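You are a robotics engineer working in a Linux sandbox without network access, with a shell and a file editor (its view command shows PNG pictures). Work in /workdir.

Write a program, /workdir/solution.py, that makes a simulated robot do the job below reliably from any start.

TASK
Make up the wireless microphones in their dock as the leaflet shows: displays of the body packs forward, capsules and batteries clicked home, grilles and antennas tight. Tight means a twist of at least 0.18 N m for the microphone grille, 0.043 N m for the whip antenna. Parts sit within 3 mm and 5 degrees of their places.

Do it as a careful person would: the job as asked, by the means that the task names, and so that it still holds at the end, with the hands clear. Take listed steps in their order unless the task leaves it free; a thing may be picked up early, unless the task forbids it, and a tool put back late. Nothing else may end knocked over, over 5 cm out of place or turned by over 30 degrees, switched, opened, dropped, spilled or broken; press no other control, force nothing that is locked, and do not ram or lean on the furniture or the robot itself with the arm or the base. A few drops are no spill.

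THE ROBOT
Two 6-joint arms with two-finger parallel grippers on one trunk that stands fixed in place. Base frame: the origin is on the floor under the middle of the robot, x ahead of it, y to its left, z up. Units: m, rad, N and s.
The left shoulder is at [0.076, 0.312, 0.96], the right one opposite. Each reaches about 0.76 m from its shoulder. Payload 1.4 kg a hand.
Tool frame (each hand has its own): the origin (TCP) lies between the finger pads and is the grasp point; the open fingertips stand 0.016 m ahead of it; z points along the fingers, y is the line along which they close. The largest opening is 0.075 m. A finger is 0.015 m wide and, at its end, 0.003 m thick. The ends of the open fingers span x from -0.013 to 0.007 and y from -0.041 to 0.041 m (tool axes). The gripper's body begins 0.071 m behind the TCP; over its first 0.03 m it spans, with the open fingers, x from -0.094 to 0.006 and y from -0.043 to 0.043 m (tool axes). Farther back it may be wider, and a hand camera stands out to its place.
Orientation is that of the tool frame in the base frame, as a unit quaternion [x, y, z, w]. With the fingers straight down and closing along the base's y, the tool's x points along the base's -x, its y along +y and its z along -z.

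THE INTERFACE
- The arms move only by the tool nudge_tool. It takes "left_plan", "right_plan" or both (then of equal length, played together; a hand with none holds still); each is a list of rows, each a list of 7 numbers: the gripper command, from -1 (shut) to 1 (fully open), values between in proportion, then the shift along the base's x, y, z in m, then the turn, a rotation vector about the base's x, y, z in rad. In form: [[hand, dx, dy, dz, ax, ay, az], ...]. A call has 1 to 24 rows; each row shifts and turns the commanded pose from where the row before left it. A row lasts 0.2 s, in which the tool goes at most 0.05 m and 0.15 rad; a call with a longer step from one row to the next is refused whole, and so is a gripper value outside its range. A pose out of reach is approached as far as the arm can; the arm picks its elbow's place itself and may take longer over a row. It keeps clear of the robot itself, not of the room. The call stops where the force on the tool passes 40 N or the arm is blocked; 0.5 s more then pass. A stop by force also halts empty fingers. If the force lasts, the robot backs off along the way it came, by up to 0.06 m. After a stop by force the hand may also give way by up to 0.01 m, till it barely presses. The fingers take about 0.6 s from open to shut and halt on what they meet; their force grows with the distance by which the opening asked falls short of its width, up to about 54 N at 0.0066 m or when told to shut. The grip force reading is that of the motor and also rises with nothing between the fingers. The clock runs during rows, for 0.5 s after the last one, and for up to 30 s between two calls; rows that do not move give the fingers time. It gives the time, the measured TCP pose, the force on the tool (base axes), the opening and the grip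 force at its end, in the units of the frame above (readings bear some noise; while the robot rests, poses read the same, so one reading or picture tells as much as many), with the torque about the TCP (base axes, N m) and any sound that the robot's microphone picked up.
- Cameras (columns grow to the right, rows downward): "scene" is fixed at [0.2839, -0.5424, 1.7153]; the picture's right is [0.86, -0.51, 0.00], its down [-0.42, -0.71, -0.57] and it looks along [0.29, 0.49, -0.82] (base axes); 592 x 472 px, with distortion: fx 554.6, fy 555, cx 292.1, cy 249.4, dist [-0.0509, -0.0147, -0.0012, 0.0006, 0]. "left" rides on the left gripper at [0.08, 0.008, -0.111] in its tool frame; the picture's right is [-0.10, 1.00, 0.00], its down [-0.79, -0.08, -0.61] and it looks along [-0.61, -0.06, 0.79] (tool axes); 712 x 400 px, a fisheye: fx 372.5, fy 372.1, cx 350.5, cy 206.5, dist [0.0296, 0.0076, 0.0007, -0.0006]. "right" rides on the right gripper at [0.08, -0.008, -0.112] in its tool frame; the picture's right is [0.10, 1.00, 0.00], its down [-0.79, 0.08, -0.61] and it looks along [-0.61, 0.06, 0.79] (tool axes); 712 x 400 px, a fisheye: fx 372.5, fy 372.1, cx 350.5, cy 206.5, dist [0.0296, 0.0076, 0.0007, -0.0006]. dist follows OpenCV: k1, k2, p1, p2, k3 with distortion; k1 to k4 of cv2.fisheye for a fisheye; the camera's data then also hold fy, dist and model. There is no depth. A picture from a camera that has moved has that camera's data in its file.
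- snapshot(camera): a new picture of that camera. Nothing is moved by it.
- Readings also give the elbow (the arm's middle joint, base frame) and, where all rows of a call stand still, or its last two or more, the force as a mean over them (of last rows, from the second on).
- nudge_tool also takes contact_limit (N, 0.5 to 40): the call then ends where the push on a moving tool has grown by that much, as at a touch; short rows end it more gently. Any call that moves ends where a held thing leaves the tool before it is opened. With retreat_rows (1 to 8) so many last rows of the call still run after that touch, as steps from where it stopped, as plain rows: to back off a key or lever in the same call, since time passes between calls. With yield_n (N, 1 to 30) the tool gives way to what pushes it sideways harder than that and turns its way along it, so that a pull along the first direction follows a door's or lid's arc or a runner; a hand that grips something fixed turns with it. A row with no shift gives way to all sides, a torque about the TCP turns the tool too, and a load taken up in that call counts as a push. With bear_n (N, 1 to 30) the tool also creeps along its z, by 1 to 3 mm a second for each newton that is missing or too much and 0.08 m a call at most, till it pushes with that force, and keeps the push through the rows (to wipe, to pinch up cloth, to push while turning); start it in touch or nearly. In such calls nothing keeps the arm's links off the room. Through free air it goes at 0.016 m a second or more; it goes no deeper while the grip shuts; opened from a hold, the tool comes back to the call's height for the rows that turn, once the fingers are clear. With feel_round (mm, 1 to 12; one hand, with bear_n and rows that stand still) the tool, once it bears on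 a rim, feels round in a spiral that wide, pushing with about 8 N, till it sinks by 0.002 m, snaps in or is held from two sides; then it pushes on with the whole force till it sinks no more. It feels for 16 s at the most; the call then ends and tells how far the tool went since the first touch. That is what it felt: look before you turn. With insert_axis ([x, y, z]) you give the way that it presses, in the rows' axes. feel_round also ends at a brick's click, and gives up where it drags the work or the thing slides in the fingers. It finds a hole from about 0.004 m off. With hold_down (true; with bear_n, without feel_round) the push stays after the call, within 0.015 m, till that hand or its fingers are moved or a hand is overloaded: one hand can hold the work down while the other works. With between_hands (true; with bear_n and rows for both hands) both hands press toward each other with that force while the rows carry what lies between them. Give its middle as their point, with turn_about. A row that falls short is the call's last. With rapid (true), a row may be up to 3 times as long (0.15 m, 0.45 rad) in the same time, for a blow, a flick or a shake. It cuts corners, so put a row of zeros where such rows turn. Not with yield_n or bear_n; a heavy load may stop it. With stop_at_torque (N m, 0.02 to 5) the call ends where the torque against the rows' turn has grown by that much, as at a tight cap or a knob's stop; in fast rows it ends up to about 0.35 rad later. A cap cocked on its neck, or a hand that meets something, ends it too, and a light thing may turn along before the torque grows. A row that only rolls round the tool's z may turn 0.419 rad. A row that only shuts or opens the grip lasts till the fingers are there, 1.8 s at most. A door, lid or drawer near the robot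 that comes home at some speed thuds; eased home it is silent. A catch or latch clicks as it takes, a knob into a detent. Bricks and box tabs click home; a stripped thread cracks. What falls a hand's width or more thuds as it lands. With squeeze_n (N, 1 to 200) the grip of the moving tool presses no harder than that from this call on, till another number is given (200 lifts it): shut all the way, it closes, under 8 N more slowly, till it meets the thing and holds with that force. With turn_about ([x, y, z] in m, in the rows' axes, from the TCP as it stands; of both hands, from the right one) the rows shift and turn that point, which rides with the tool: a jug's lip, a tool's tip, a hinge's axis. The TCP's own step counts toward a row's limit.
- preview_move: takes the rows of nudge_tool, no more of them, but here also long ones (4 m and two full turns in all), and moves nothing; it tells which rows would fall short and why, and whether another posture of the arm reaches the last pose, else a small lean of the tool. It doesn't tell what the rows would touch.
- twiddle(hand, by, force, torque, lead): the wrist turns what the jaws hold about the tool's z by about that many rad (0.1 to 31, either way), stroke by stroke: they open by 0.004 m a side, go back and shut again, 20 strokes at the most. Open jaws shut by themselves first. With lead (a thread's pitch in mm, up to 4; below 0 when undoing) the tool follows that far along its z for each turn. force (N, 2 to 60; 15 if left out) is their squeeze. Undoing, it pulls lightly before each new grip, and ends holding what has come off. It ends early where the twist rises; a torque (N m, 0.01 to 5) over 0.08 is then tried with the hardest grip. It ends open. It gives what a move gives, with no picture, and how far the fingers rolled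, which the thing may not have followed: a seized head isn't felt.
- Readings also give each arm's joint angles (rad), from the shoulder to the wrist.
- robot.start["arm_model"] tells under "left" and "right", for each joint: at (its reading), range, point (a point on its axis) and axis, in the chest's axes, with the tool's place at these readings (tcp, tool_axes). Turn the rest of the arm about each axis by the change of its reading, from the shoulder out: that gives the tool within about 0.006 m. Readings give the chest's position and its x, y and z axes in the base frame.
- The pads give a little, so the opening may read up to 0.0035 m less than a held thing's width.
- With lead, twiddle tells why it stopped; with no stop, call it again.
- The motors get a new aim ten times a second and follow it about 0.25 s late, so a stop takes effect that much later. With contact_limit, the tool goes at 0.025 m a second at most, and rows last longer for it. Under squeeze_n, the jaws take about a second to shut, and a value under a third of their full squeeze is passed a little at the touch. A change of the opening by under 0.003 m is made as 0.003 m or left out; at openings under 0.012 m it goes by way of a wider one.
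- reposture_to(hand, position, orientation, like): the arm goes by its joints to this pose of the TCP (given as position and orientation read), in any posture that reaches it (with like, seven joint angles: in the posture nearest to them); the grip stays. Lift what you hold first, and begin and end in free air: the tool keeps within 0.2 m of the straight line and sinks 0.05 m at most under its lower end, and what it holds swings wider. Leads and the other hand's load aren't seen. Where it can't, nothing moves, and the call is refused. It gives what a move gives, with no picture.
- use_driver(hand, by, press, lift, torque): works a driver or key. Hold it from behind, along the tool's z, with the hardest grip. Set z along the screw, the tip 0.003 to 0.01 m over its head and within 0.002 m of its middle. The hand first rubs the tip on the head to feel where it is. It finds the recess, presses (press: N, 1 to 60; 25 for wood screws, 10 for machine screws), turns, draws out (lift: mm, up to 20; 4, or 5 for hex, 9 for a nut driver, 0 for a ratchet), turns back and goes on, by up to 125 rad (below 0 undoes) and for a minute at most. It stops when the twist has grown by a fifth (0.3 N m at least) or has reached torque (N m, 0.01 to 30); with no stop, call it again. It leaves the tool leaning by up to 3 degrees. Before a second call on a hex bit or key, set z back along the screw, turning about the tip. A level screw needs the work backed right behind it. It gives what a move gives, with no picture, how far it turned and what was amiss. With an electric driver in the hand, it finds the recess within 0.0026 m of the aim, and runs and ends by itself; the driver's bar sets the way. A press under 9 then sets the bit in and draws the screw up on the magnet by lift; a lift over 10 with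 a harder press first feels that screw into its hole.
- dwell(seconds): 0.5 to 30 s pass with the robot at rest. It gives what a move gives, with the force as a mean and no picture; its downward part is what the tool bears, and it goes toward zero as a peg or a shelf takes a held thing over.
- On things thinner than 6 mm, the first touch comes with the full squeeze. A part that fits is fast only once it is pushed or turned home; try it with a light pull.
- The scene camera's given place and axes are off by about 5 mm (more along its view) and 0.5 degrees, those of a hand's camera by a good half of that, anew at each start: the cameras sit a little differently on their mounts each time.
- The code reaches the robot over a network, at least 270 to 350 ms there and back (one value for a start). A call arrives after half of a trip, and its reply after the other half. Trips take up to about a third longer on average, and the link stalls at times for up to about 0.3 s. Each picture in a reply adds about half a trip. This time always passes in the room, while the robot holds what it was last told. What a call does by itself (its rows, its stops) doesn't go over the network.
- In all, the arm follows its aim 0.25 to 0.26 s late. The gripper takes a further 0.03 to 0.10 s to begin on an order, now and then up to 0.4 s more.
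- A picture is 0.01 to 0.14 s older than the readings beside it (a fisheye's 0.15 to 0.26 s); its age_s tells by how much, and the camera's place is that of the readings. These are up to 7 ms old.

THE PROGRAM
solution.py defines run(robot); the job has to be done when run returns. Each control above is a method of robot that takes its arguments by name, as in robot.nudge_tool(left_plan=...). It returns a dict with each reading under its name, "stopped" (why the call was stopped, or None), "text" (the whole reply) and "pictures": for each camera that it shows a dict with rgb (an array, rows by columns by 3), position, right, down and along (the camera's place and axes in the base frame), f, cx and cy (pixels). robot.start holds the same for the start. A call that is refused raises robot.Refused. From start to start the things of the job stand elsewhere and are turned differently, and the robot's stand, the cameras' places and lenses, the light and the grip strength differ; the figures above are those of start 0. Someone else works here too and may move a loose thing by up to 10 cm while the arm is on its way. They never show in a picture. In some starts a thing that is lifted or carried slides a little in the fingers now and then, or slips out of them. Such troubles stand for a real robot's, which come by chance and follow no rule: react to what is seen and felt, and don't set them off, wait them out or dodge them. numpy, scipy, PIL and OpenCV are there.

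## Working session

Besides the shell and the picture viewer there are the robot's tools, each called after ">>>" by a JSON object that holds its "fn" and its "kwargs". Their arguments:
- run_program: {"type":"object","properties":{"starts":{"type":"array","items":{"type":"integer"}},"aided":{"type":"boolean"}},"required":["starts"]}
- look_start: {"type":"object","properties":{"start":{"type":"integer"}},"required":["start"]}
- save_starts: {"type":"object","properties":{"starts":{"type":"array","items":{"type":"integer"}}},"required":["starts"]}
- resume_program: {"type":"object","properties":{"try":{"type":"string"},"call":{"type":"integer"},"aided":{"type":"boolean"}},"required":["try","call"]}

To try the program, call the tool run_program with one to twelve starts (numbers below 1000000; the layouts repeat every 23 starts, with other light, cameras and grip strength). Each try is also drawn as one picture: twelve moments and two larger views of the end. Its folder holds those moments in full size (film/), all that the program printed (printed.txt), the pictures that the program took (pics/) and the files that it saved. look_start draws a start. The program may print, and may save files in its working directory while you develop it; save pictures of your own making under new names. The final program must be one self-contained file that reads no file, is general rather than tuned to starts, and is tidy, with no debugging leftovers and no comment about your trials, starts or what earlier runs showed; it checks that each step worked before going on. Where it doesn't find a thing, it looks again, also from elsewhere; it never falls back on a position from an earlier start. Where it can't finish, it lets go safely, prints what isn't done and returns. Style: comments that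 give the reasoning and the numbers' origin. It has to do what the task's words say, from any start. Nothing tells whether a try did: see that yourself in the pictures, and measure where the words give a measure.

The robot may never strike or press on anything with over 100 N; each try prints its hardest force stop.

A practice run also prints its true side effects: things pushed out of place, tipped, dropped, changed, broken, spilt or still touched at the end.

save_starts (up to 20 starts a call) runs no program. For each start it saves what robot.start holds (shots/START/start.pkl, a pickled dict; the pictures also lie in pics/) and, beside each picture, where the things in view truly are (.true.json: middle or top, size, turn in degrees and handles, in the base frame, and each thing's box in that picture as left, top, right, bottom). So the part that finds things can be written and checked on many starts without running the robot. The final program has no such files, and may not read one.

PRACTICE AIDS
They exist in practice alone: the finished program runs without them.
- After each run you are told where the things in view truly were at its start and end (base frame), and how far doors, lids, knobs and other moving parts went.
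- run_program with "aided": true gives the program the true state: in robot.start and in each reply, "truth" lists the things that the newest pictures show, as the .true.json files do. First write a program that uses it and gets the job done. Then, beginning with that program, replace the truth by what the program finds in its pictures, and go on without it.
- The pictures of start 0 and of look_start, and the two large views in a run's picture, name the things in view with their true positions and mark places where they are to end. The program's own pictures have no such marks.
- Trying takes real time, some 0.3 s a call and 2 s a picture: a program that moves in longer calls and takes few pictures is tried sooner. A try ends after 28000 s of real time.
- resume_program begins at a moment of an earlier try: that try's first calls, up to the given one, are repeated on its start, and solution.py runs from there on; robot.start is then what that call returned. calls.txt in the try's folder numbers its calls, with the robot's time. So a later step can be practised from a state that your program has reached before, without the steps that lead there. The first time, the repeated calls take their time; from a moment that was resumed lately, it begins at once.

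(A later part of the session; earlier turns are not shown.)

```bash
cd /workdir && wc -l src/*.py
```

```text
   159 src/a_geometry.py
   222 src/b_shapes.py
   327 src/c_vision.py
   194 src/c_vision2.py
   328 src/d_arm.py
   394 src/e_sight.py
   193 src/e_world.py
   197 src/f_plan.py
   417 src/g_skills.py
   285 src/h_fitting.py
   229 src/h_making_way.py
   219 src/i_job.py
  3164 total
```

```bash
cd /workdir && cat src/h_making_way.py
```

```text
# ----------------------------------------------------------------------------
# Making way, where no grasp brings a part to its seat
# ----------------------------------------------------------------------------
FINGERTIP = np.array([1.5, 0, 16.5]) * MM
HOLLOWS = {DOCK: [brick((x - 33.5, x + 33.5), (y - 12.5, y + 16.4), (10, 99), HOLE) for x, y in POCKETS],
           **dict.fromkeys((RED_RING, BLUE_RING), [tube(13.5, -99, 99, HOLE)])}
PART_PULLS, DOCK_PULLS = (0.08, 0.14, 0.2, 0.26), (0.04, 0.07, 0.1, 0.14)
SQUARE = [{}, {'gap': RELEASE_GAP}]
SKEWED = [{'gap': 26 * MM, 'skews': np.array([-30, -15, 15, 30]) * DEG}]  # more askew, the jaws squeeze a part out
# The walls beside and behind the dock's pockets: their middles (x, y), the way that they run, and their thickness.
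WALLS = ((71, 10, 90, 15), (153.7, 10, 90, 16.5), (30, 37, 0, 25.5), (112, 37, 0, 25.5))
# A way to take hold of a thing for sliding it: `hitch` is the point of the thing that follows the hand.
Hold = namedtuple('Hold', 'cost arm tool width hitch')


def trailed(thing, hitch, pull):
    """How a thing moves when a point of it is pulled along. The dock's far end follows that point as a trailer does."""
    move, tail = np.eye(4), place(thing.T, (-0.14, 0, 0))
    for k in range(8):
        at = hitch + pull * k / 8
        lever = (at - place(move, tail)) * [1, 1, 0]
        turn = np.cross(lever, pull / 8)[2] / (lever @ lever) * (thing.shape is DOCK)
        move = shift(at + pull / 8) @ rot_z(turn) @ shift(-at) @ move
    return move


def pinches(dock):
    """Sets of (tool poses, costs, width, hitch) in which the jaws stand astride a wall of the dock."""
    tilt, turn, aside, depth = (a.ravel() for a in np.meshgrid(
        np.r_[-60:61:10] * DEG, [0, np.pi], np.r_[-16, -8:9:4, 16] * MM, np.r_[13, 17, 22] * MM))
    for x, y, way, thickness in WALLS:
        wall = dock.T @ shift(x * MM, y * MM, DOCK_TOP * MM) @ rot_z(way * DEG)
        tools = wall @ rot_z(turn) @ shift(aside, 0, -depth) @ leaning(0, tilt) @ shift(-FINGERTIP)
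        yield tools, 20 * np.abs(aside) - 100 * depth, thickness * MM, wall[:3, 3]


def hooks(thing, arm):
    """Likewise for the shut fingertips in a ring, or else behind a thing or on its top.

    Rolled on its side, the hand keeps its camera off the table and so reaches farther than for a grasp.
    """
    hitch = np.r_[thing.middle[:2], place(thing.T, thing.shape.skin)[:, 2].max()]
    beyonds, depths = (np.r_[0, 7], np.r_[4, 6, 9]) if thing.shape in HOLLOWS else (np.r_[-9:70:6], np.r_[-5, 4, 6, 9, 15])
    tilt, roll, beyond, depth = (a.ravel() for a in np.meshgrid(
        np.r_[0:50:15, 50:74:3] * DEG, np.r_[-90, -60, 0, 60, 90] * DEG, beyonds * MM, depths * MM))
    for heading in np.arctan2(*(hitch - BASE[arm.side])[1::-1]) + np.arange(-60, 61, 20) * DEG:
        tools = shift(hitch) @ rot_z(heading) @ shift(beyond, 0, -depth) @ leaning(0, tilt) @ rot_z(roll) @ shift(-FINGERTIP)
        yield tools, tilt + 20 * np.abs(beyond) - 200 * depth, 0.0, hitch


class Mover(Fitter):
    def relocate(self, thing, spots, distance, kinds=SQUARE + SKEWED):
        """Put a loose thing down so far from these spots, by one of these kinds of grasp. Gives whether it could be."""
        world = self.world
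        places = [T for T in world.places(thing) if np.linalg.norm((T[:3, 3] - spots)[:, :2], axis=1).min() > distance]
        stops = [Station(world, thing, shift(0, 0, 5 * MM) @ T, toll=toll_for(thing, T)) for T in places]
        for options in kinds * bool(stops):
            start = Station(world, thing, thing.T, **options).check()
            while (cost := start.best() + start.grasps.cost + [stop.best() for stop in stops]).min() < NO:
                s, a, g = np.unravel_index(cost.argmin(), cost.shape)
                if stops[s].checked:
                    print('  relocate', thing.name, list(options), '%.1f' % cost.min(), world.arms[a].side, TILTS[g % len(TILTS)] / DEG, g // len(TILTS), start.cost[a, :, g].argmin())  # DEV
                    self.pick(world.arms[a], thing, start, g)
                    self.set_aside(world.arms[a], places)
                    return True
                stops[s].check()
        return False

    def move_blocker(self, thing, seat, shapes):
        """Put aside one of the fewest parts of these shapes that keep a thing from its seat. Gives whether there was one."""
        def works_without(parts):
            with self.world.supposing(dict.fromkeys(parts)):
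                return self.plan(thing, seat)

        def distance(part):
            return np.linalg.norm(part.middle - spots, axis=1).min()

        spots = np.array([thing.middle, seat.at(0)[:3, 3]])
        parts = [t for t in self.world.things if t.loose and t.shape in shapes and t is not thing and distance(t) < 0.3]
        if not works_without(parts):
            return False
        for part in sorted(parts, key=distance, reverse=True):
            if len(parts) > 1 and works_without(set(parts) - {part}):
                parts.remove(part)
        return any(self.clear_up(part) or self.relocate(part, spots, 0.22) for part in parts)

    def holds(self, thing):
        """The ways to take hold of a thing for sliding it, the best first."""
        world, found = self.world, []

        def room(arm, q, opening):
            points, thick = world.skin(arm, arm.frames(q), opening)
            points = place(inverse(thing.T), points)
            own = np.max([thing.shape.distance(points)] + [-hollow.distance(points) for hollow in HOLLOWS.get(thing.shape, [])], 0)
            others = world.room(arm, q, opening, instead={thing: None}, low=True, partner=(arm.partner.home, WIDEST))
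            return np.minimum((own - thick).min(1), others)

        for arm in world.arms:
            for tools, cost, width, hitch in pinches(thing) if thing.shape is DOCK else hooks(thing, arm):
                q = arm.joints(tools)
                cost = cost + strain(q)
                usable = np.nonzero(cost < NO)[0]
                if len(usable):
                    cost[usable[room(arm, q[usable], width and width + RELEASE_GAP) < (width and MM)]] = NO
                if cost.min() < NO:
                    found.append(Hold(cost.min(), arm, tools[cost.argmin()], width, tuple(hitch)))
        return sorted(found, key=lambda hold: hold.cost)

    def plan_drag(self, thing, outlook, lengths):
        """The best (outlook, hold, pull) among the shortest pulls that make `outlook()` finite."""
        world, holds = self.world, self.holds(thing)
        others = [(t.shape, t.T) for t in world.things if t.root is not thing]
        table = CELLS[world.bare][:, :2]

        def suits(hold, pull, moves):
            # A solid thing follows the fingertips only when they draw it toward the wrist.
            if thing.shape not in HOLLOWS and angle_between(-pull, hold.tool[:3, 2] * [1, 1, 0]) > 20 * DEG:
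                return False
            for move in moves[::2]:
                q = hold.arm.joints(shift(0, 0, np.array([0, 0.04])) @ move @ hold.tool)
                with world.supposing({thing: move @ thing.T}):
                    if strain(q).max() == NO or world.room(hold.arm, q, hold.width, instead={thing: None}, low=True,
                                                           partner=(hold.arm.partner.home, WIDEST)).min() < 0:
                        return False
            return True

        for length in lengths:
            plans = []
            for angle, hitch in product(np.arange(0, 360, 15) * DEG, dict.fromkeys(hold.hitch for hold in holds)):
                pull = length * rot_z(angle)[:3, 0]
                moves = np.array([trailed(thing, hitch, share * pull) for share in np.linspace(0, 1, 9)])
                room = nearest(place(moves @ thing.T, thing.shape.skin), np.zeros(len(thing.shape.skin)), others)
                if room.min() < min(room[0] - MM, 0.008) or not inside(table, place(moves[-1], thing.middle)[:2], 0.05):
                    continue
                if hold := next((hold for hold in holds if hold.hitch == hitch and suits(hold, pull, moves)), None):
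                    with world.supposing({thing: moves[-1] @ thing.T}):
                        plans.append((outlook(), hold, pull))
            best = min(plans, key=lambda plan: plan[0], default=(NO, None, None))
            holds and print('  drag', thing.name, len(holds), length, np.array([plan[0] for plan in plans]))  # DEV
            if best[0] < NO:
                break
        return best

    def draw(self, thing, hold, pull):
        """Draw a thing along, in short steps. The soft arm would lag behind, so what each step misses by is made up for by a force.

        The dock's feet cling to the table harder than the wrist can pull, so the end that is held is raised a little.
        On a small part, the fingertips bear down.
        """
        def bear(distance, rise, forces):
            T = shift(0, 0, rise) @ trailed(thing, hold.hitch, distance * along) @ hold.tool
            arm.follow([arm.joints(T)] * len(forces), speed=0.25, free=False, push=[(f, place(T, FINGERTIP)) for f in forces])
            return place(T, FINGERTIP) - place(arm.T, FINGERTIP)

        arm, along, done, stalls = hold.arm, unit(pull), 0.0, 0
        force, most, rise = (3 * UP, 16, 10 * MM) if hold.width else (-1.2 * UP, 3, 0)
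        try:
            for _ in range(70):
                miss = bear(done + 8 * MM, rise, [force]) * [1, 1, bool(rise)]
                print('   draw %.0f' % (done * 1e3), force, miss * 1e3, arm.force, gap(arm.T, arm.tool(arm.goal))[3:] * 1e3)  # DEV
                done += 8 * MM - miss @ along
                stalls += np.linalg.norm(force) > 0.99 * most and miss @ along > 6 * MM
                # Slack, and the give of the links, take up a centimetre or two.
                if done > np.linalg.norm(pull) + 0.015 or stalls > 3 or arm.width < hold.width - 5 * MM:
                    break
                give = arm.give_at(place(arm.T, FINGERTIP)) + MM * np.eye(3)
                force = force + 0.6 * (np.linalg.solve(give, miss) if rise else miss / (along @ give @ along))
                force *= min(most / np.linalg.norm(force), 1)
            done -= (force @ along + 2) * MM
            bear(done, 0, [share * force for share in (0.6, 0.3, 0)])
        finally:
            thing.move_to(trailed(thing, hold.hitch, done * along) @ thing.T)
            thing.grain = np.inf
            thing.shake(10)
            arm.allow_for_strain()

    def drag(self, thing, outlook, lengths):
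        """Slide a thing over the table to where `outlook()` is least. Gives whether there was a way to."""
        cost, hold, pull = self.plan_drag(thing, outlook, lengths)
        if cost == NO:
            return False
        arm, planned = hold.arm, thing.T
        print('  drag', arm.side, 'tilt %.0f' % (np.arccos(-hold.tool[2, 2]) / DEG), 'roll %.0f' % (arm.joints(hold.tool)[5] / DEG), place(inverse(thing.T) @ hold.tool, FINGERTIP) * 1e3, pull * 1e3, tr(self.world, thing))  # DEV
        self.park(arm.partner)
        arm.open_to(hold.width and hold.width + RELEASE_GAP)
        self.travel(arm, arm.joints(shift(0, 0, 0.04) @ hold.tool))
        for lift in (0.03, 0.024) if hold.width else (0.02, 0.012):
            self.expect(arm, thing)
            since = thing.T @ inverse(planned) if hold.width else shift(thing.middle - place(planned, thing.shape.centre))
            arm.go(shift(0, 0, lift) @ since @ hold.tool, within=1.5 * MM, point=FINGERTIP)
        arm.follow(arm.line(since @ hold.tool), speed=0.25, free=False)
        if hold.width:
            self.grip(arm, thing, hold.width, FULL_SQUEEZE, 5 * MM)
        self.draw(thing, hold._replace(tool=since @ hold.tool, hitch=place(since, hold.hitch)), pull)
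        if hold.width:
            arm.open_to(hold.width + RELEASE_GAP)
        self.withdraw(arm, shift(0, 0, 0.04) @ arm.T)
        arm.open_to(0.05)
        print('   thought', thing.middle * 1e3)  # DEV
        self.clear_up(thing)
        print('   now', thing.middle * 1e3, tr(self.world, thing))  # DEV
        return True

    def make_way(self, things, seat):
        """Move a part that stands in the way, else one of the things itself, else the dock. Gives whether anything was done."""
        world, dock = self.world, seat.base.root

        def grasp_cost(thing):
            return min(Station(world, thing, thing.T, **options).check().cost.min() + toll
                       for options, toll in ((SQUARE[0], 0), (SKEWED[0], 2)))

        def drag_cost(thing):
            cost = grasp_cost(thing)
            return cost if cost < NO else 5 + self.plan_drag(thing, partial(grasp_cost, thing), PART_PULLS[:2])[0]

        def dock_is_in_the_way(thing):
            with world.supposing({t: None for t in world.things if t.root is dock}):
                return drag_cost(thing) < NO

        # An antenna is hard to take up from the table, so it leaves its holder only as the last resort.
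        remedies = (lambda thing: self.move_blocker(thing, seat, set(GRASPS) - {ANTENNA}),
                    lambda thing: self.relocate(thing, thing.middle[None], 0.1, SQUARE),
                    lambda thing: self.drag(thing, partial(grasp_cost, thing), PART_PULLS),
                    lambda thing: self.relocate(thing, thing.middle[None], 0.1, SKEWED),
                    lambda thing: dock_is_in_the_way(thing) and self.drag(dock, partial(drag_cost, thing), DOCK_PULLS),
                    lambda thing: self.move_blocker(thing, seat, GRASPS))
        return any(remedy(thing) for remedy in remedies for thing in things if thing.loose)
```

```bash
cd /workdir && cat src/i_job.py
```

```text
# ----------------------------------------------------------------------------
# The job
# ----------------------------------------------------------------------------
TURN = 2 * np.pi
THREAD = 3 * TURN
# The squeezes for running a part down and for tightening it, and the twist that has to be read: what the task
# asks for, and as much again as such a reading is unsure.
SCREWS = {GRILLE: (10, FULL_SQUEEZE, 0.18 + 0.08), ANTENNA: (6, 30, 0.043 + 0.04)}
ATTEMPTS = 8


class Job(Mover):
    def __init__(self, robot):
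        super().__init__(World(robot))
        world = self.world
        self.dock = Seat(world, 'the', DOCK, None)
        channels = ('CH1', 'CH2', 'CH3', 'CH4')
        # The seats in the leaflet's order. Their places are measured from parts that sit home.
        handles = [Seat(world, name, HANDLE, self.dock, (*xy, 10)) for name, xy in zip(channels, SOCKETS)]
        packs = [Seat(world, name, shape, self.dock, (x, y + 0.5, 10))
                 for name, shape, (x, y) in zip(channels[2:], (BLACK_PACK, BEIGE_PACK), POCKETS)]

        def pair(shapes, below, at):
            return [Seat(world, seat.name[:3], shape, seat, at) for shape, seat in zip(shapes, below)]

        self.seats = ([self.dock] + handles + pair((RED_RING, BLUE_RING), handles, (0, 0, 135))
                      + pair([CAPSULE] * 2, handles, (0, 0, 155.5)) + pair([GRILLE] * 2, handles, (0, 0, 147))
                      + packs + pair([ANTENNA] * 2, packs, (22, 0, 82.5)) + pair([BATTERY] * 2, packs, (-9, 0, 33.6)))
        self.missing = set()  # what a whole search has not found

    def loose(self, seat):
        return [thing for thing in self.world.all(seat.shape) if thing.seat is None]

    def outlook(self, seats):
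        """The cost of the hardest of these seats if they are filled in turn, with no loose part in the way."""
        world, worst = self.world, 0
        spare = [t for t in world.things if t.seat is None and t.shape in FITS]
        with world.supposing(dict.fromkeys(spare)):
            for seat in seats:
                thing = next((t for t in spare if t.shape is seat.shape and t.seat is None), None)
                if thing and seat.below.part and not seat.part and worst < NO:
                    worst = max(worst, next((cost for goal in seat.stations(thing) if (cost := goal.check().cost.min()) < NO), NO))
                    thing.seat, thing.parent = seat, seat.base
                    thing.move_to(seat.at(0))
                    world.things.append(thing)
        return worst

    def bring_within_reach(self, seat):
        """Slide the dock a little if this seat is out of the hands' reach. It is drawn by an empty pocket, so
        before a pack goes in, all later seats are thought of too."""
        later = self.seats[self.seats.index(seat):]
        for seats in ([later] if seat.shape in (BLACK_PACK, BEIGE_PACK) else []) + [[seat]]:
            if self.outlook(seats) < NO:
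                return
            self.clear_hands(put_down=True)
            if self.drag(self.dock.part, partial(self.outlook, seats), DOCK_PULLS):
                break
        if self.outlook([seat]) == NO:
            raise NoWay('no hand reaches its place')

    def take_up(self, seat):
        """Get a loose part into a hand that can seat it. Gives that arm and the part's spin on the seat."""
        for _ in range(6):
            loose = sorted(self.loose(seat), key=lambda t: np.linalg.norm(t.middle - seat.at(0)[:3, 3]))
            if not loose:
                raise Trouble('it is nowhere to be seen')
            self.bring_within_reach(seat)
            if taken := self.fetch(loose, seat):
                return taken
            if not self.make_way(loose, seat):
                break
        raise NoWay('no grasp brings it to its place')

    def mount(self, seat):
        """Bring a loose part to its seat and leave it there. A capsule is clicked home while still held."""
        arm, spin = self.take_up(seat)
        arm.heard, thing, height = '', arm.load, seat.fit.landing
        try:
            self.insert(arm, seat, spin)
        except Trouble:
            # A part that is stuck in its seat, or has slipped into it, is best left there and looked at.
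            aside, above, _ = seat.miss(thing)
            if arm.load and aside < 7 * MM and above < max(seat.fit.entry + (0.015 if self.slipped(arm) else -0.008), seat.fit.release):
                self.relax(arm)
                self.leave_in(arm, seat, spin, height)
            raise
        if seat.shape is CAPSULE:
            seat.clicked = self.clicked(arm) or self.press(arm, self.tool_for(arm, seat.at(height) @ spin), thing.local[:3, 3])
            height = 0
        elif seat.shape is ANTENNA:
            self.park(arm.partner)
            spins = spin @ rot_z(-np.arange(5, 31, 5) * DEG)
            arm.follow(arm.joints(self.tool_for(arm, seat.at(height - MM) @ spins)), speed=0.6, free=False)
            spin = spins[-1]
        self.leave_in(arm, seat, spin, height)

    def screw(self, seat):
        """Run a part down its thread lightly, then turn it hard till two strokes have read the twist that it needs.

        Its pocket holds a pack, but a handle spins freely in its socket. Leant on at the grille, it binds there
        with ten times the force. The hand leans along the dock and bears down, so that this neither tips nor slides.
        """
        light, firm, wanted = SCREWS[seat.shape]
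        along = self.dock.part.T[:3, 0] * (seat.shape is GRILLE)
        strokes = Strokes(self, seat.part, along)
        while seat.turned + 2 * (strokes.high - strokes.low) < 0.85 * THREAD:
            strokes.stroke(light, gauged=False)
        friction = np.clip(np.mean([strokes.stroke(light) for _ in range(2)]), 0.02, 0.1)
        tight, start = 0, seat.turned
        while tight < 2 and seat.turned < start + 2.5 * TURN:
            newtons = 7 if seat.turned < 1.25 * THREAD else 9
            force = newtons * (along - 1.15 * UP) if along.any() else None
            tight += strokes.stroke(firm, force=force) - friction > wanted and seat.turned > THREAD
        strokes.leave()
        seat.take_to_be(0, 1)
        seat.base.jolt(2.5)
        self.confirm(strokes.arm, seat.part)
        if tight < 2:
            raise Trouble('the %s did not come tight' % seat.name)

    def complete(self, seat):
        if seat is self.dock:
            if not self.world.all(DOCK):
                raise Trouble('it is nowhere to be seen')
            self.world.all(DOCK)[0].seat = seat
            return
        if seat.below.part is None and seat.below is not self.dock:
            self.complete(seat.below)
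        self.clear_up(seat.base.root)
        self.clear_up(seat.base)
        if seat.part is None:
            seat.clicked, seat.turned = False, 0.0
            self.mount(seat)
        if seat.shape in PRESSES:
            seat.clicked = seat.clicked or self.press_with_fingertips(seat)
            if not seat.clicked:
                raise Trouble('the %s did not click' % seat.name)
        elif seat.shape in SCREWS:
            self.screw(seat)
        elif not seat.sits():
            # No click or twist vouches for this part, and one view may mislead.
            self.inspect(seat.part)
            if not seat.sits():
                seat.part.seat = None
                raise Trouble('the %s does not sit in its place' % seat.name)
        print('   result', np.array(seat.miss(seat.part)) / [MM, MM, DEG], vs_truth(self.world, seat.part))  # DEV

    def clear_hands(self, put_down=False):
        """After trouble: let go of what is only gripped, lift what is held, and bring both arms home."""
        world = self.world
        for turn, arm in product(range(4), world.arms):
            try:
                if arm.grip == -1 and not arm.load:
                    arm.open_to(arm.width + RELEASE_GAP + 1.5 * MM)
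                if turn < 1 + bool(arm.load):
                    continue
                if arm.load and (put_down or not arm.parked):
                    self.check_load(arm)
                    if world.room(arm, arm.q[None], arm.width, loaded=True)[0] < 3 * MM:
                        T = arm.T
                        self.creep(arm, lambda height, T=T: shift(0, 0, height) @ T, 0.04, 3)
                    if put_down:
                        self.set_aside(arm)
                self.park(arm)
            except Trouble as trouble:
                print(trouble)

    def attend_to(self, seat):
        """Make a few attempts at a seat. What has gone astray might stand in the way, so it is sought first."""
        world = self.world
        for arm in world.arms:
            arm.reserve = 0
        attempts = ATTEMPTS
        while attempts > 0:
            print('== %s  t=%.0f' % (seat.name, self.world.robot.t))  # DEV
            try:
                if set(world.lost) - self.missing or not (seat.part or self.loose(seat)):
                    self.take_stock()
                    self.missing = set(world.lost)
                self.complete(seat)
                seat.done = True
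                checkpoint(self.world.robot, self)  # DEV
                return
            except Trouble as trouble:
                print('%s: %s' % (seat.name, trouble))
                attempts -= 3 if isinstance(trouble, NoWay) else 1
                self.clear_hands(put_down=attempts % 3 == 0)  # now and then a new grasp is tried
                world.look()
        self.clear_hands(put_down=True)

    def ready_for(self, seat):
        """Nothing goes over a part that isn't in place yet."""
        earlier = self.seats[:self.seats.index(seat)]
        return all(other.done for other in earlier if other is seat.below or (seat.shape is GRILLE and other.below is seat.below))

    def review(self):
        """Look once more at each part that shows. What is gone from its place has to be done again."""
        for seat in self.seats[1:]:
            try:
                if seat.done and seat.part and seat.shape in (GRILLE, ANTENNA, BATTERY):
                    self.inspect(seat.part)
            except Trouble as trouble:
                print(trouble)
            seat.done = seat.done and seat.part is not None

    def work(self):
        for _ in range(2):
            for seat in self.seats:
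                if not seat.done and self.ready_for(seat):
                    self.attend_to(seat)
            self.review()
            if all(seat.done for seat in self.seats):
                break
        self.clear_hands(put_down=True)
        for seat in self.seats:
            if not seat.done:
                print('not done:', seat.name)
```

```bash
cd /workdir && cat src/d_arm.py
```

```text
# ----------------------------------------------------------------------------
# An arm: where it truly is, and how to bring it to a true pose
# ----------------------------------------------------------------------------
WIDEST = 0.075
STIFFNESS = np.array([80.0, 80.0, 80.0, 10.0, 10.0, 10.0])  # N m / rad
HAND_MASS_AT = np.array([-0.04, 0.0, -0.11])
PLAY = spread_of(0.5, 0.1)  # what the arm's error model leaves unexplained
# Postures of the left arm; the right one's are their mirror images. At home it is out of the scene
# camera's sight and above the leaflet; from the overviews its camera covers its half of the table.
HOME = np.array([0.8, -0.2, 1.7, 1.3, 0.0, 0.0])
OVERVIEWS = np.array([[-0.6, 0.2, 1.6, 1.2, 0.8, 1.6], [-0.4, -0.2, 1.8, 1.2, 0.2, 1.8],
                      [-0.7, 0.0, 1.55, 1.3, 0.0, 0.0], [0.3, 0.4, 1.1, 1.3, 0.4, 1.8]])
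MIRROR = {'left': np.ones(6), 'right': np.array([-1, 1, 1, 1, -1, -1])}


class Trouble(Exception):
    """A step didn't go as planned; look again and start it anew."""


class NoWay(Trouble):
    """No plan was found. Only a new look could change that."""


def levers(side, q, at=HAND_MASS_AT):
    """The torque on each joint per newton that bears down at a point of the tool."""
    shoulder, elbow, pitch, wrist, tool = arm_frames(side, q)
    point = tool[..., :3, :3] @ at + tool[..., :3, 3]
    joints = ((shoulder, 1, 1), (elbow, 1, 1), (pitch, 1, 1), (wrist, 0, -1), (wrist, 2, 1))
    torques = [sign * np.sum(f[..., :3, axis] * np.cross(UP, point - f[..., :3, 3]), -1) for f, axis, sign in joints]
    return np.stack([0 * torques[0]] + torques, -1)


class Lag:
    """How far each joint comes to rest from its command (rad), learnt from every free move.

    Weight that the motors don't allow for pulls it one way; friction, which grows with the load on the
    joint, holds it back either way. The first guesses come from moving each joint to and fro.
    """
    PASSING = np.array([1.0, 2.5, 2.5, 2.5, 1.5, 1.5]) * MM
    SCATTER = np.array([1.0, 2.5, 2.5, 3.0, 2.0, 2.0]) * MM  # joints stick and slip

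    def __init__(self, side):
        self.side, self.estimate = side, Estimate()
        add = lambda spread, mean=0: self.estimate.add(np.array(spread) * MM, np.array(mean) * MM)
        self.fixed, self.droop = add([1, 5, 6, 4, 2, 1], [0, -5, 2, -1, 0, 0]), add([0, 15, 20, 40, 40, 40])
        self.rub = add([1, 2, 2, 2, 1.2, 1.2], [3.5, 6, 4, 4, 4, 4.5])
        self.rub_loaded = add([0, 5, 6, 15, 15, 10], [0, 18, 6, 20, 10, 0])
        self.passing, self.weight = self.estimate.add(self.PASSING), add([0])
        self.drift = self.estimate.add(spread_of(2, 0.3))

    def rates(self, q, lean):
        H, lever = np.zeros((6, len(self.estimate.x))), levers(self.side, q)
        H[:, self.fixed] = H[:, self.passing] = np.eye(6)
        H[:, self.droop], H[:, self.rub], H[:, self.rub_loaded] = np.diag(lever), np.diag(lean), np.diag(lean * abs(lever))
        H[:, self.weight] = (jacobian(self.side, q)[2] / STIFFNESS)[:, None]
        return H

    def at(self, q, lean):
        return self.rates(q, lean) @ self.estimate.x

    def learn(self, q, lean, lag, travelled):
        """The robot's aim slowly drifts from the sum of all rows, which looks like lag too. Gives the new drift."""
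        H = self.rates(q, lean)
        H[:, self.drift], self.estimate.x[self.drift] = np.linalg.pinv(jacobian(self.side, q), 0.005), 0
        self.estimate.fade(self.passing, np.exp(-0.1 - travelled / 0.3), self.PASSING)
        self.estimate.loosen(self.drift, spread_of(0.15, 0.025) * np.sqrt(0.1 + travelled))
        self.estimate.observe(H, lag, self.SCATTER, credible=8)  # beyond that, the hand has more likely touched something
        return self.estimate.x[self.drift]

    def carry(self, newtons):
        self.estimate.reset(self.weight, [0.4 * newtons], newtons)


class Arm:
    """Also a frame of the estimate: the tool as it truly lies.

    The readings come from the motors. Against pictures, the true tool follows from them to about half a
    millimetre with a shifted and tilted base, an offset and some backlash in each joint, and a sag
    that grows with the torque on it. The means and spreads below are those found so; the filter
    learns the rest from each picture.
    """

    shape = None

    def __init__(self, robot, side, estimate):
        self.robot, self.side, self.estimate = robot, side, estimate
        self.base = Frame(estimate, None, shift(BASE[side]) @ rot_y(-0.015), spread_of((10, 6, 5), (0.3, 0.4, 0.4)))
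        self.offset = estimate.add(np.array([10, 10, 10, 45, 40, 35]) * MM)
        self.backlash = estimate.add(np.full(6, 0.6 * MM), np.array([-2.1, -0.4, 0, 0, -1.0, -0.8]) * MM)
        self.sag = estimate.add(np.array([0, 8, 15, 25, 30, 5]) * MM, np.array([0, 23, 0, 60, 105, 0]) * MM)
        self.tip = estimate.add(spread_of(1.0, 0.2))
        self.play = estimate.add(PLAY)
        self.lean, self.lag = np.zeros(6), Lag(side)
        self.grip, self.load, self.q, self.partner, self.heard = 1.0, None, None, None, ''
        self.take(robot.start)
        self.home, self.goal, self.command = HOME * MIRROR[side], self.q, self.q
        self.aim, self.aim_unsure = self.read, False
        self.reserve = 0.0  # room that the robot has been found to want round itself beyond the usual
        self.lens = robot.start['pictures'][side]
        self.mount = inverse(self.read) @ camera_pose(self.lens)
        self.camera = Frame(estimate, self, self.mount, spread_of(2.5, 0.35))

    def take(self, reply):
        """Note the readings of a reply."""
        side = self.side
        angles, mirror = reply[side + '_joint angles'], 1 if side == 'left' else -1
        self.angles = np.array([-mirror * angles[0], angles[1], angles[3], angles[4],
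                                mirror * (angles[5] - np.pi / 2), -mirror * angles[6]])
        self.width = reply[side + '_width']
        self.force = np.array(reply[side + '_contact_force'])
        self.torque = np.array(reply[side + '_wrist_torque'])
        self.set_read(pose(Rotation.from_quat(reply[side + '_orientation']).as_matrix(), reply[side + '_position']))

    def set_read(self, read):
        """Joint angles from both kinds of reading: the pose alone fixes a stretched elbow poorly."""
        J = jacobian(self.side, self.angles)
        weight = np.array([1 / 0.1] * 3 + [1 / 0.5] * 3) ** 2
        miss = gap(read, tool_at(self.side, self.angles))
        q = self.angles + np.linalg.solve(J.T @ (J * weight[:, None]) + np.eye(6) / 2.0 ** 2, J.T @ (weight * miss))
        if self.q is not None:
            self.estimate.fade(self.play, np.exp(-np.linalg.norm(q - self.q) / 0.4), PLAY)
        self.read, self.q = read, q

    def bend(self, q):
        x = self.estimate.x
        return x[self.offset] + x[self.backlash] * self.lean + x[self.sag] * levers(self.side, q)

    def ends(self):
        x = self.estimate.x
        return self.base.T @ shift(-BASE[self.side]), small_move(x[self.tip] + x[self.play])

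    def tool(self, q):
        """The true tool pose at these joint readings."""
        return self.frames(q)[-1]

    def joints(self, T):
        """The joint readings at which the tool truly has this pose."""
        base, tip = self.ends()
        q = joints_for(self.side, inverse(base) @ T @ inverse(tip))
        stretched = q[..., 2] < ELBOW_BEND
        q = q - self.bend(q)
        q[..., 2] -= stretched
        return q

    @property
    def T(self):
        return self.tool(self.q)

    @property
    def parked(self):
        return np.abs(self.goal - self.home).max() < 0.1

    def rates(self):
        T = self.T
        J = adjoint(np.eye(3), T[:3, 3]) @ jacobian(self.side, self.q)
        A = self.base.rates()
        A[:, self.offset], A[:, self.backlash], A[:, self.sag] = J, J * self.lean, J * levers(self.side, self.q)
        A[:, self.tip] = A[:, self.play] = adjoint(T[:3, :3], T[:3, 3])
        return A

    def row_to(self, command):
        """Rows that bring the robot's aim to these joint angles."""
        self.command = np.clip(command, JOINT_LOW + 0.004, JOINT_HIGH - 0.004)
        target = tool_at(self.side, self.command)
        step, self.aim = gap(target, self.aim), target
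        parts = int(max(np.linalg.norm(step[:3]) / 0.049, np.linalg.norm(step[3:]) / 0.149)) + 1
        return [[self.grip, *(step / parts)]] * parts

    def jacobian_at(self, point, q=None):
        """How a point that rides with the tool shifts for each joint."""
        q = self.q if q is None else q
        J = jacobian(self.side, q)
        return J[:3] + np.cross(J[3:].T, point - self.tool(q)[:3, 3]).T

    def rows(self, path, speed=1.0, push=None):
        """Rows that lead the joints along a path, each commanded ahead by its friction lag.

        `push` is (force, point) or one such for each waypoint: the joints are commanded so far beyond
        the path that their springs add up to just that force there, without a sideways share.
        """
        if joint_room(np.asarray(path)).min() < -0.02:
            raise Trouble('a pose is out of reach of the %s arm' % self.side)
        rows, at, turned_at = [], self.q, self.q.copy()
        threshold = np.array([1.0, 2.0, 3.0, 3.0, 2.0, 3.0]) * MM
        pushes = push if isinstance(push, list) else [push] * len(path)
        for q, push in zip(path, pushes):
            step = gap(tool_at(self.side, q), tool_at(self.side, at))
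            count = max(np.linalg.norm(step[:3]) / 0.04, np.linalg.norm(step[3:]) / 0.12, np.abs(q - at).max() / 0.12)
            for k in np.linspace(0, 1, int(count / speed) + 2)[1:]:
                now = at + k * (q - at)
                flip = (np.abs(now - turned_at) > threshold) & (np.sign(now - turned_at) != self.lean)
                self.lean = np.where(flip, np.sign(now - turned_at), self.lean)
                turned_at = np.where((now - turned_at) * self.lean > 0, now, turned_at)
                spring = 0 if push is None else push[0] @ self.jacobian_at(push[1], now) / STIFFNESS
                rows += self.row_to(now + self.lag.at(now, self.lean) + spring)
            at = q
        self.goal = at
        return rows

    def lose_aim(self):
        """The robot has changed its aim by itself. Take it to be what would hold the arm where it is."""
        self.goal, self.command = self.q, self.q + self.lag.at(self.q, self.lean)
        self.aim, self.aim_unsure = tool_at(self.side, self.command), True
        self.lag.estimate.reset(self.lag.drift, spread_of(2, 0.3))

    def take_back(self, rows):
        """These last rows are not going to be played."""
        for row in reversed(rows):
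            self.aim = moved(self.aim, -np.array(row[1:]))
        self.goal, self.command = self.q, joints_for(self.side, self.aim)

    def play_rows(self, rows, **options):
        """The robot cuts short a row that would take it too near itself, and the rows after it then go astray.
        So longer moves are previewed, and any shortfall ends a move."""
        for first in range(0, len(rows), 24):
            name, last = self.side + '_plan', first + 24
            try:
                warning = self.robot.preview_move(**{name: rows[first:last]})['text'] if len(rows) > 3 else ''
                if '(row 1:' in warning and first == 0:
                    last = 3  # it is too near already, and has to get away
                elif 'short by' in warning:
                    self.take_back(rows[first:])
                    self.reserve += 5 * MM
                    raise Trouble('the %s arm would come too near the robot itself' % self.side)
                reply = self.robot.nudge_tool(**{name: rows[first:last]}, **options)
            except self.robot.Refused as refusal:
                self.take_back(rows[first:])
                raise Trouble('the %s arm refused a move: %s' % (self.side, refusal)) from refusal
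            self.take(reply)
            self.partner.take(reply)
            self.heard += reply.get('heard') or ''
            if reply['stopped'] or 'short by' in warning + reply['text']:
                self.lose_aim()
                self.reserve += 5 * MM * (not reply['stopped'])
                raise Trouble('the %s arm was stopped: %s' % (self.side, reply['stopped'] or 'it fell short'))

    def follow(self, path, speed=1.0, push=None, free=True, rest=0):
        """Go along a path of joint readings. After a move in free air, learn from where it ended."""
        start = self.q
        self.play_rows(self.rows(path, speed, push) + [[self.grip] + [0.0] * 6] * rest)
        if not free:
            return
        surprise = gap(self.aim, tool_at(self.side, self.q + self.lag.at(self.q, self.lean)))
        if self.aim_unsure:
            self.lose_aim()
            self.aim_unsure = False
        elif np.linalg.norm(surprise[:3]) > (0.028 if self.load else 0.018) or np.linalg.norm(surprise[3:]) > 0.07:
            # Friction, and a load's unknown weight, explain a third of that at most: the arm has met something.
            print('   [%d] surprise' % self.robot.n, surprise * 1e3, 'q', self.q * 100, 'F', self.force)  # DEV
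            self.goal, self.aim_unsure = self.q, True
            raise Trouble('the %s arm did not get where it was sent' % self.side)
        else:
            drift = self.lag.learn(self.q, self.lean, self.command - self.q, np.linalg.norm(self.q - start))
            self.aim = moved(self.aim, -drift)
            self.command = self.command - np.linalg.pinv(jacobian(self.side, self.command), 0.005) @ drift

    def give_at(self, point):
        """How a point of the tool shifts for each newton on it, as a matrix."""
        J = self.jacobian_at(point)
        return J / STIFFNESS @ J.T

    def allow_for_strain(self):
        """Under a light push, the links bend by a millimetre or two more than the motors read."""
        self.estimate.loosen(self.play, spread_of(1.0, 0.3))

    def trim(self, change):
        """Move only some joints. The others' commands stay, so friction holds them just where they are."""
        lean, self.lean = self.lean, np.where(change != 0, np.sign(change), self.lean)
        slack = self.lag.at(self.q, self.lean) - self.lag.at(self.q, lean)
        half = self.row_to(self.command + slack)
        self.play_rows(half + self.row_to(self.command + change))
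        self.goal = self.q

    def line(self, T, start=None):
        """Joint readings along a straight line of the tool to a true pose."""
        start = self.tool(self.goal) if start is None else start
        step = gap(T, start)
        count = int(max(np.linalg.norm(step[:3]) / 0.012, np.linalg.norm(step[3:]) / 0.06)) + 1
        return self.joints(np.array([moved(start, step * k / count) for k in range(1, count + 1)]))

    def go(self, T, speed=0.4, within=None, point=(0, 0, 0)):
        """Go straight to a true pose; then correct till a point of the tool is `within` that of its place."""
        self.follow(self.line(T), speed)
        for _ in range(4 if within else 0):
            miss = place(T, point) - place(self.T, point)
            if max(np.hypot(*miss[:2]), abs(miss[2])) < within and np.abs(gap(T, self.T)[3:]).max() < DEG:
                break
            self.follow([self.joints(T)])

    def open_to(self, width):
        self.grip = float(np.clip(2 * width / WIDEST - 1, -1, 1))
        self.play_rows([[self.grip] + [0.0] * 6])

    def shut(self, squeeze):
        self.grip = -1.0
        self.play_rows([[self.grip] + [0.0] * 6] * 3, squeeze_n=squeeze)

    def frames(self, q, as_read=False):
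        """Shoulder, elbow, pitch joint, wrist and tool as they truly lie, or as the robot itself takes them to."""
        if as_read:
            return arm_frames(self.side, q)
        base, tip = self.ends()
        *links, tool = (base @ f for f in arm_frames(self.side, q + self.bend(q)))
        return *links, tool @ tip

    def bodies(self, T=None, width=None):
        """The hand's shapes with their poses, as it is now or for another tool pose and opening."""
        T, width = self.T if T is None else T, self.width if width is None else width
        return [(PALM, T)] + [(shape, T @ shift(0, sign * width / 2, 0)) for shape, sign in zip(FINGERS, (-1, 1))]

    def balls(self, frames=None):
        """Centres and radii of balls that enclose the camera, its strut, the gripper's motor, the wrist's and the links.

        Their sizes are fitted to the places at which previews say that the arms would meet.
        """
        shoulder, elbow, pitch, wrist, tool = frames or self.frames(self.q)
        camera = self.mount[:3, 3]
        groups = [(tool, 0.022, [camera - 0.009 * self.mount[:3, 2]]),
                  (tool, 0.012, [(x, camera[1], -0.112) for x in (0.02, 0.04, 0.06)]),
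                  (tool, 0.034, [(-0.044, 0, z) for z in (-0.115, -0.15)]),
                  (wrist, 0.036, [(x, 0, 0) for x in (0, -0.036, -0.073)]),
                  (pitch, 0.036, [(0, 0, 0.037)]), (pitch, 0.052, [(0, 0, 0)]),
                  (elbow, 0.058, [(-0.035 * (1 - k), 0, k * FOREARM) for k in np.arange(6) / 6]),
                  (shoulder, 0.068, [(0, 0, k * UPPER_ARM) for k in np.arange(4) / 4])]
        return (np.concatenate([place(frame, centres) for frame, _, centres in groups], -2),
                np.array([radius for _, radius, centres in groups for _ in centres]))
```

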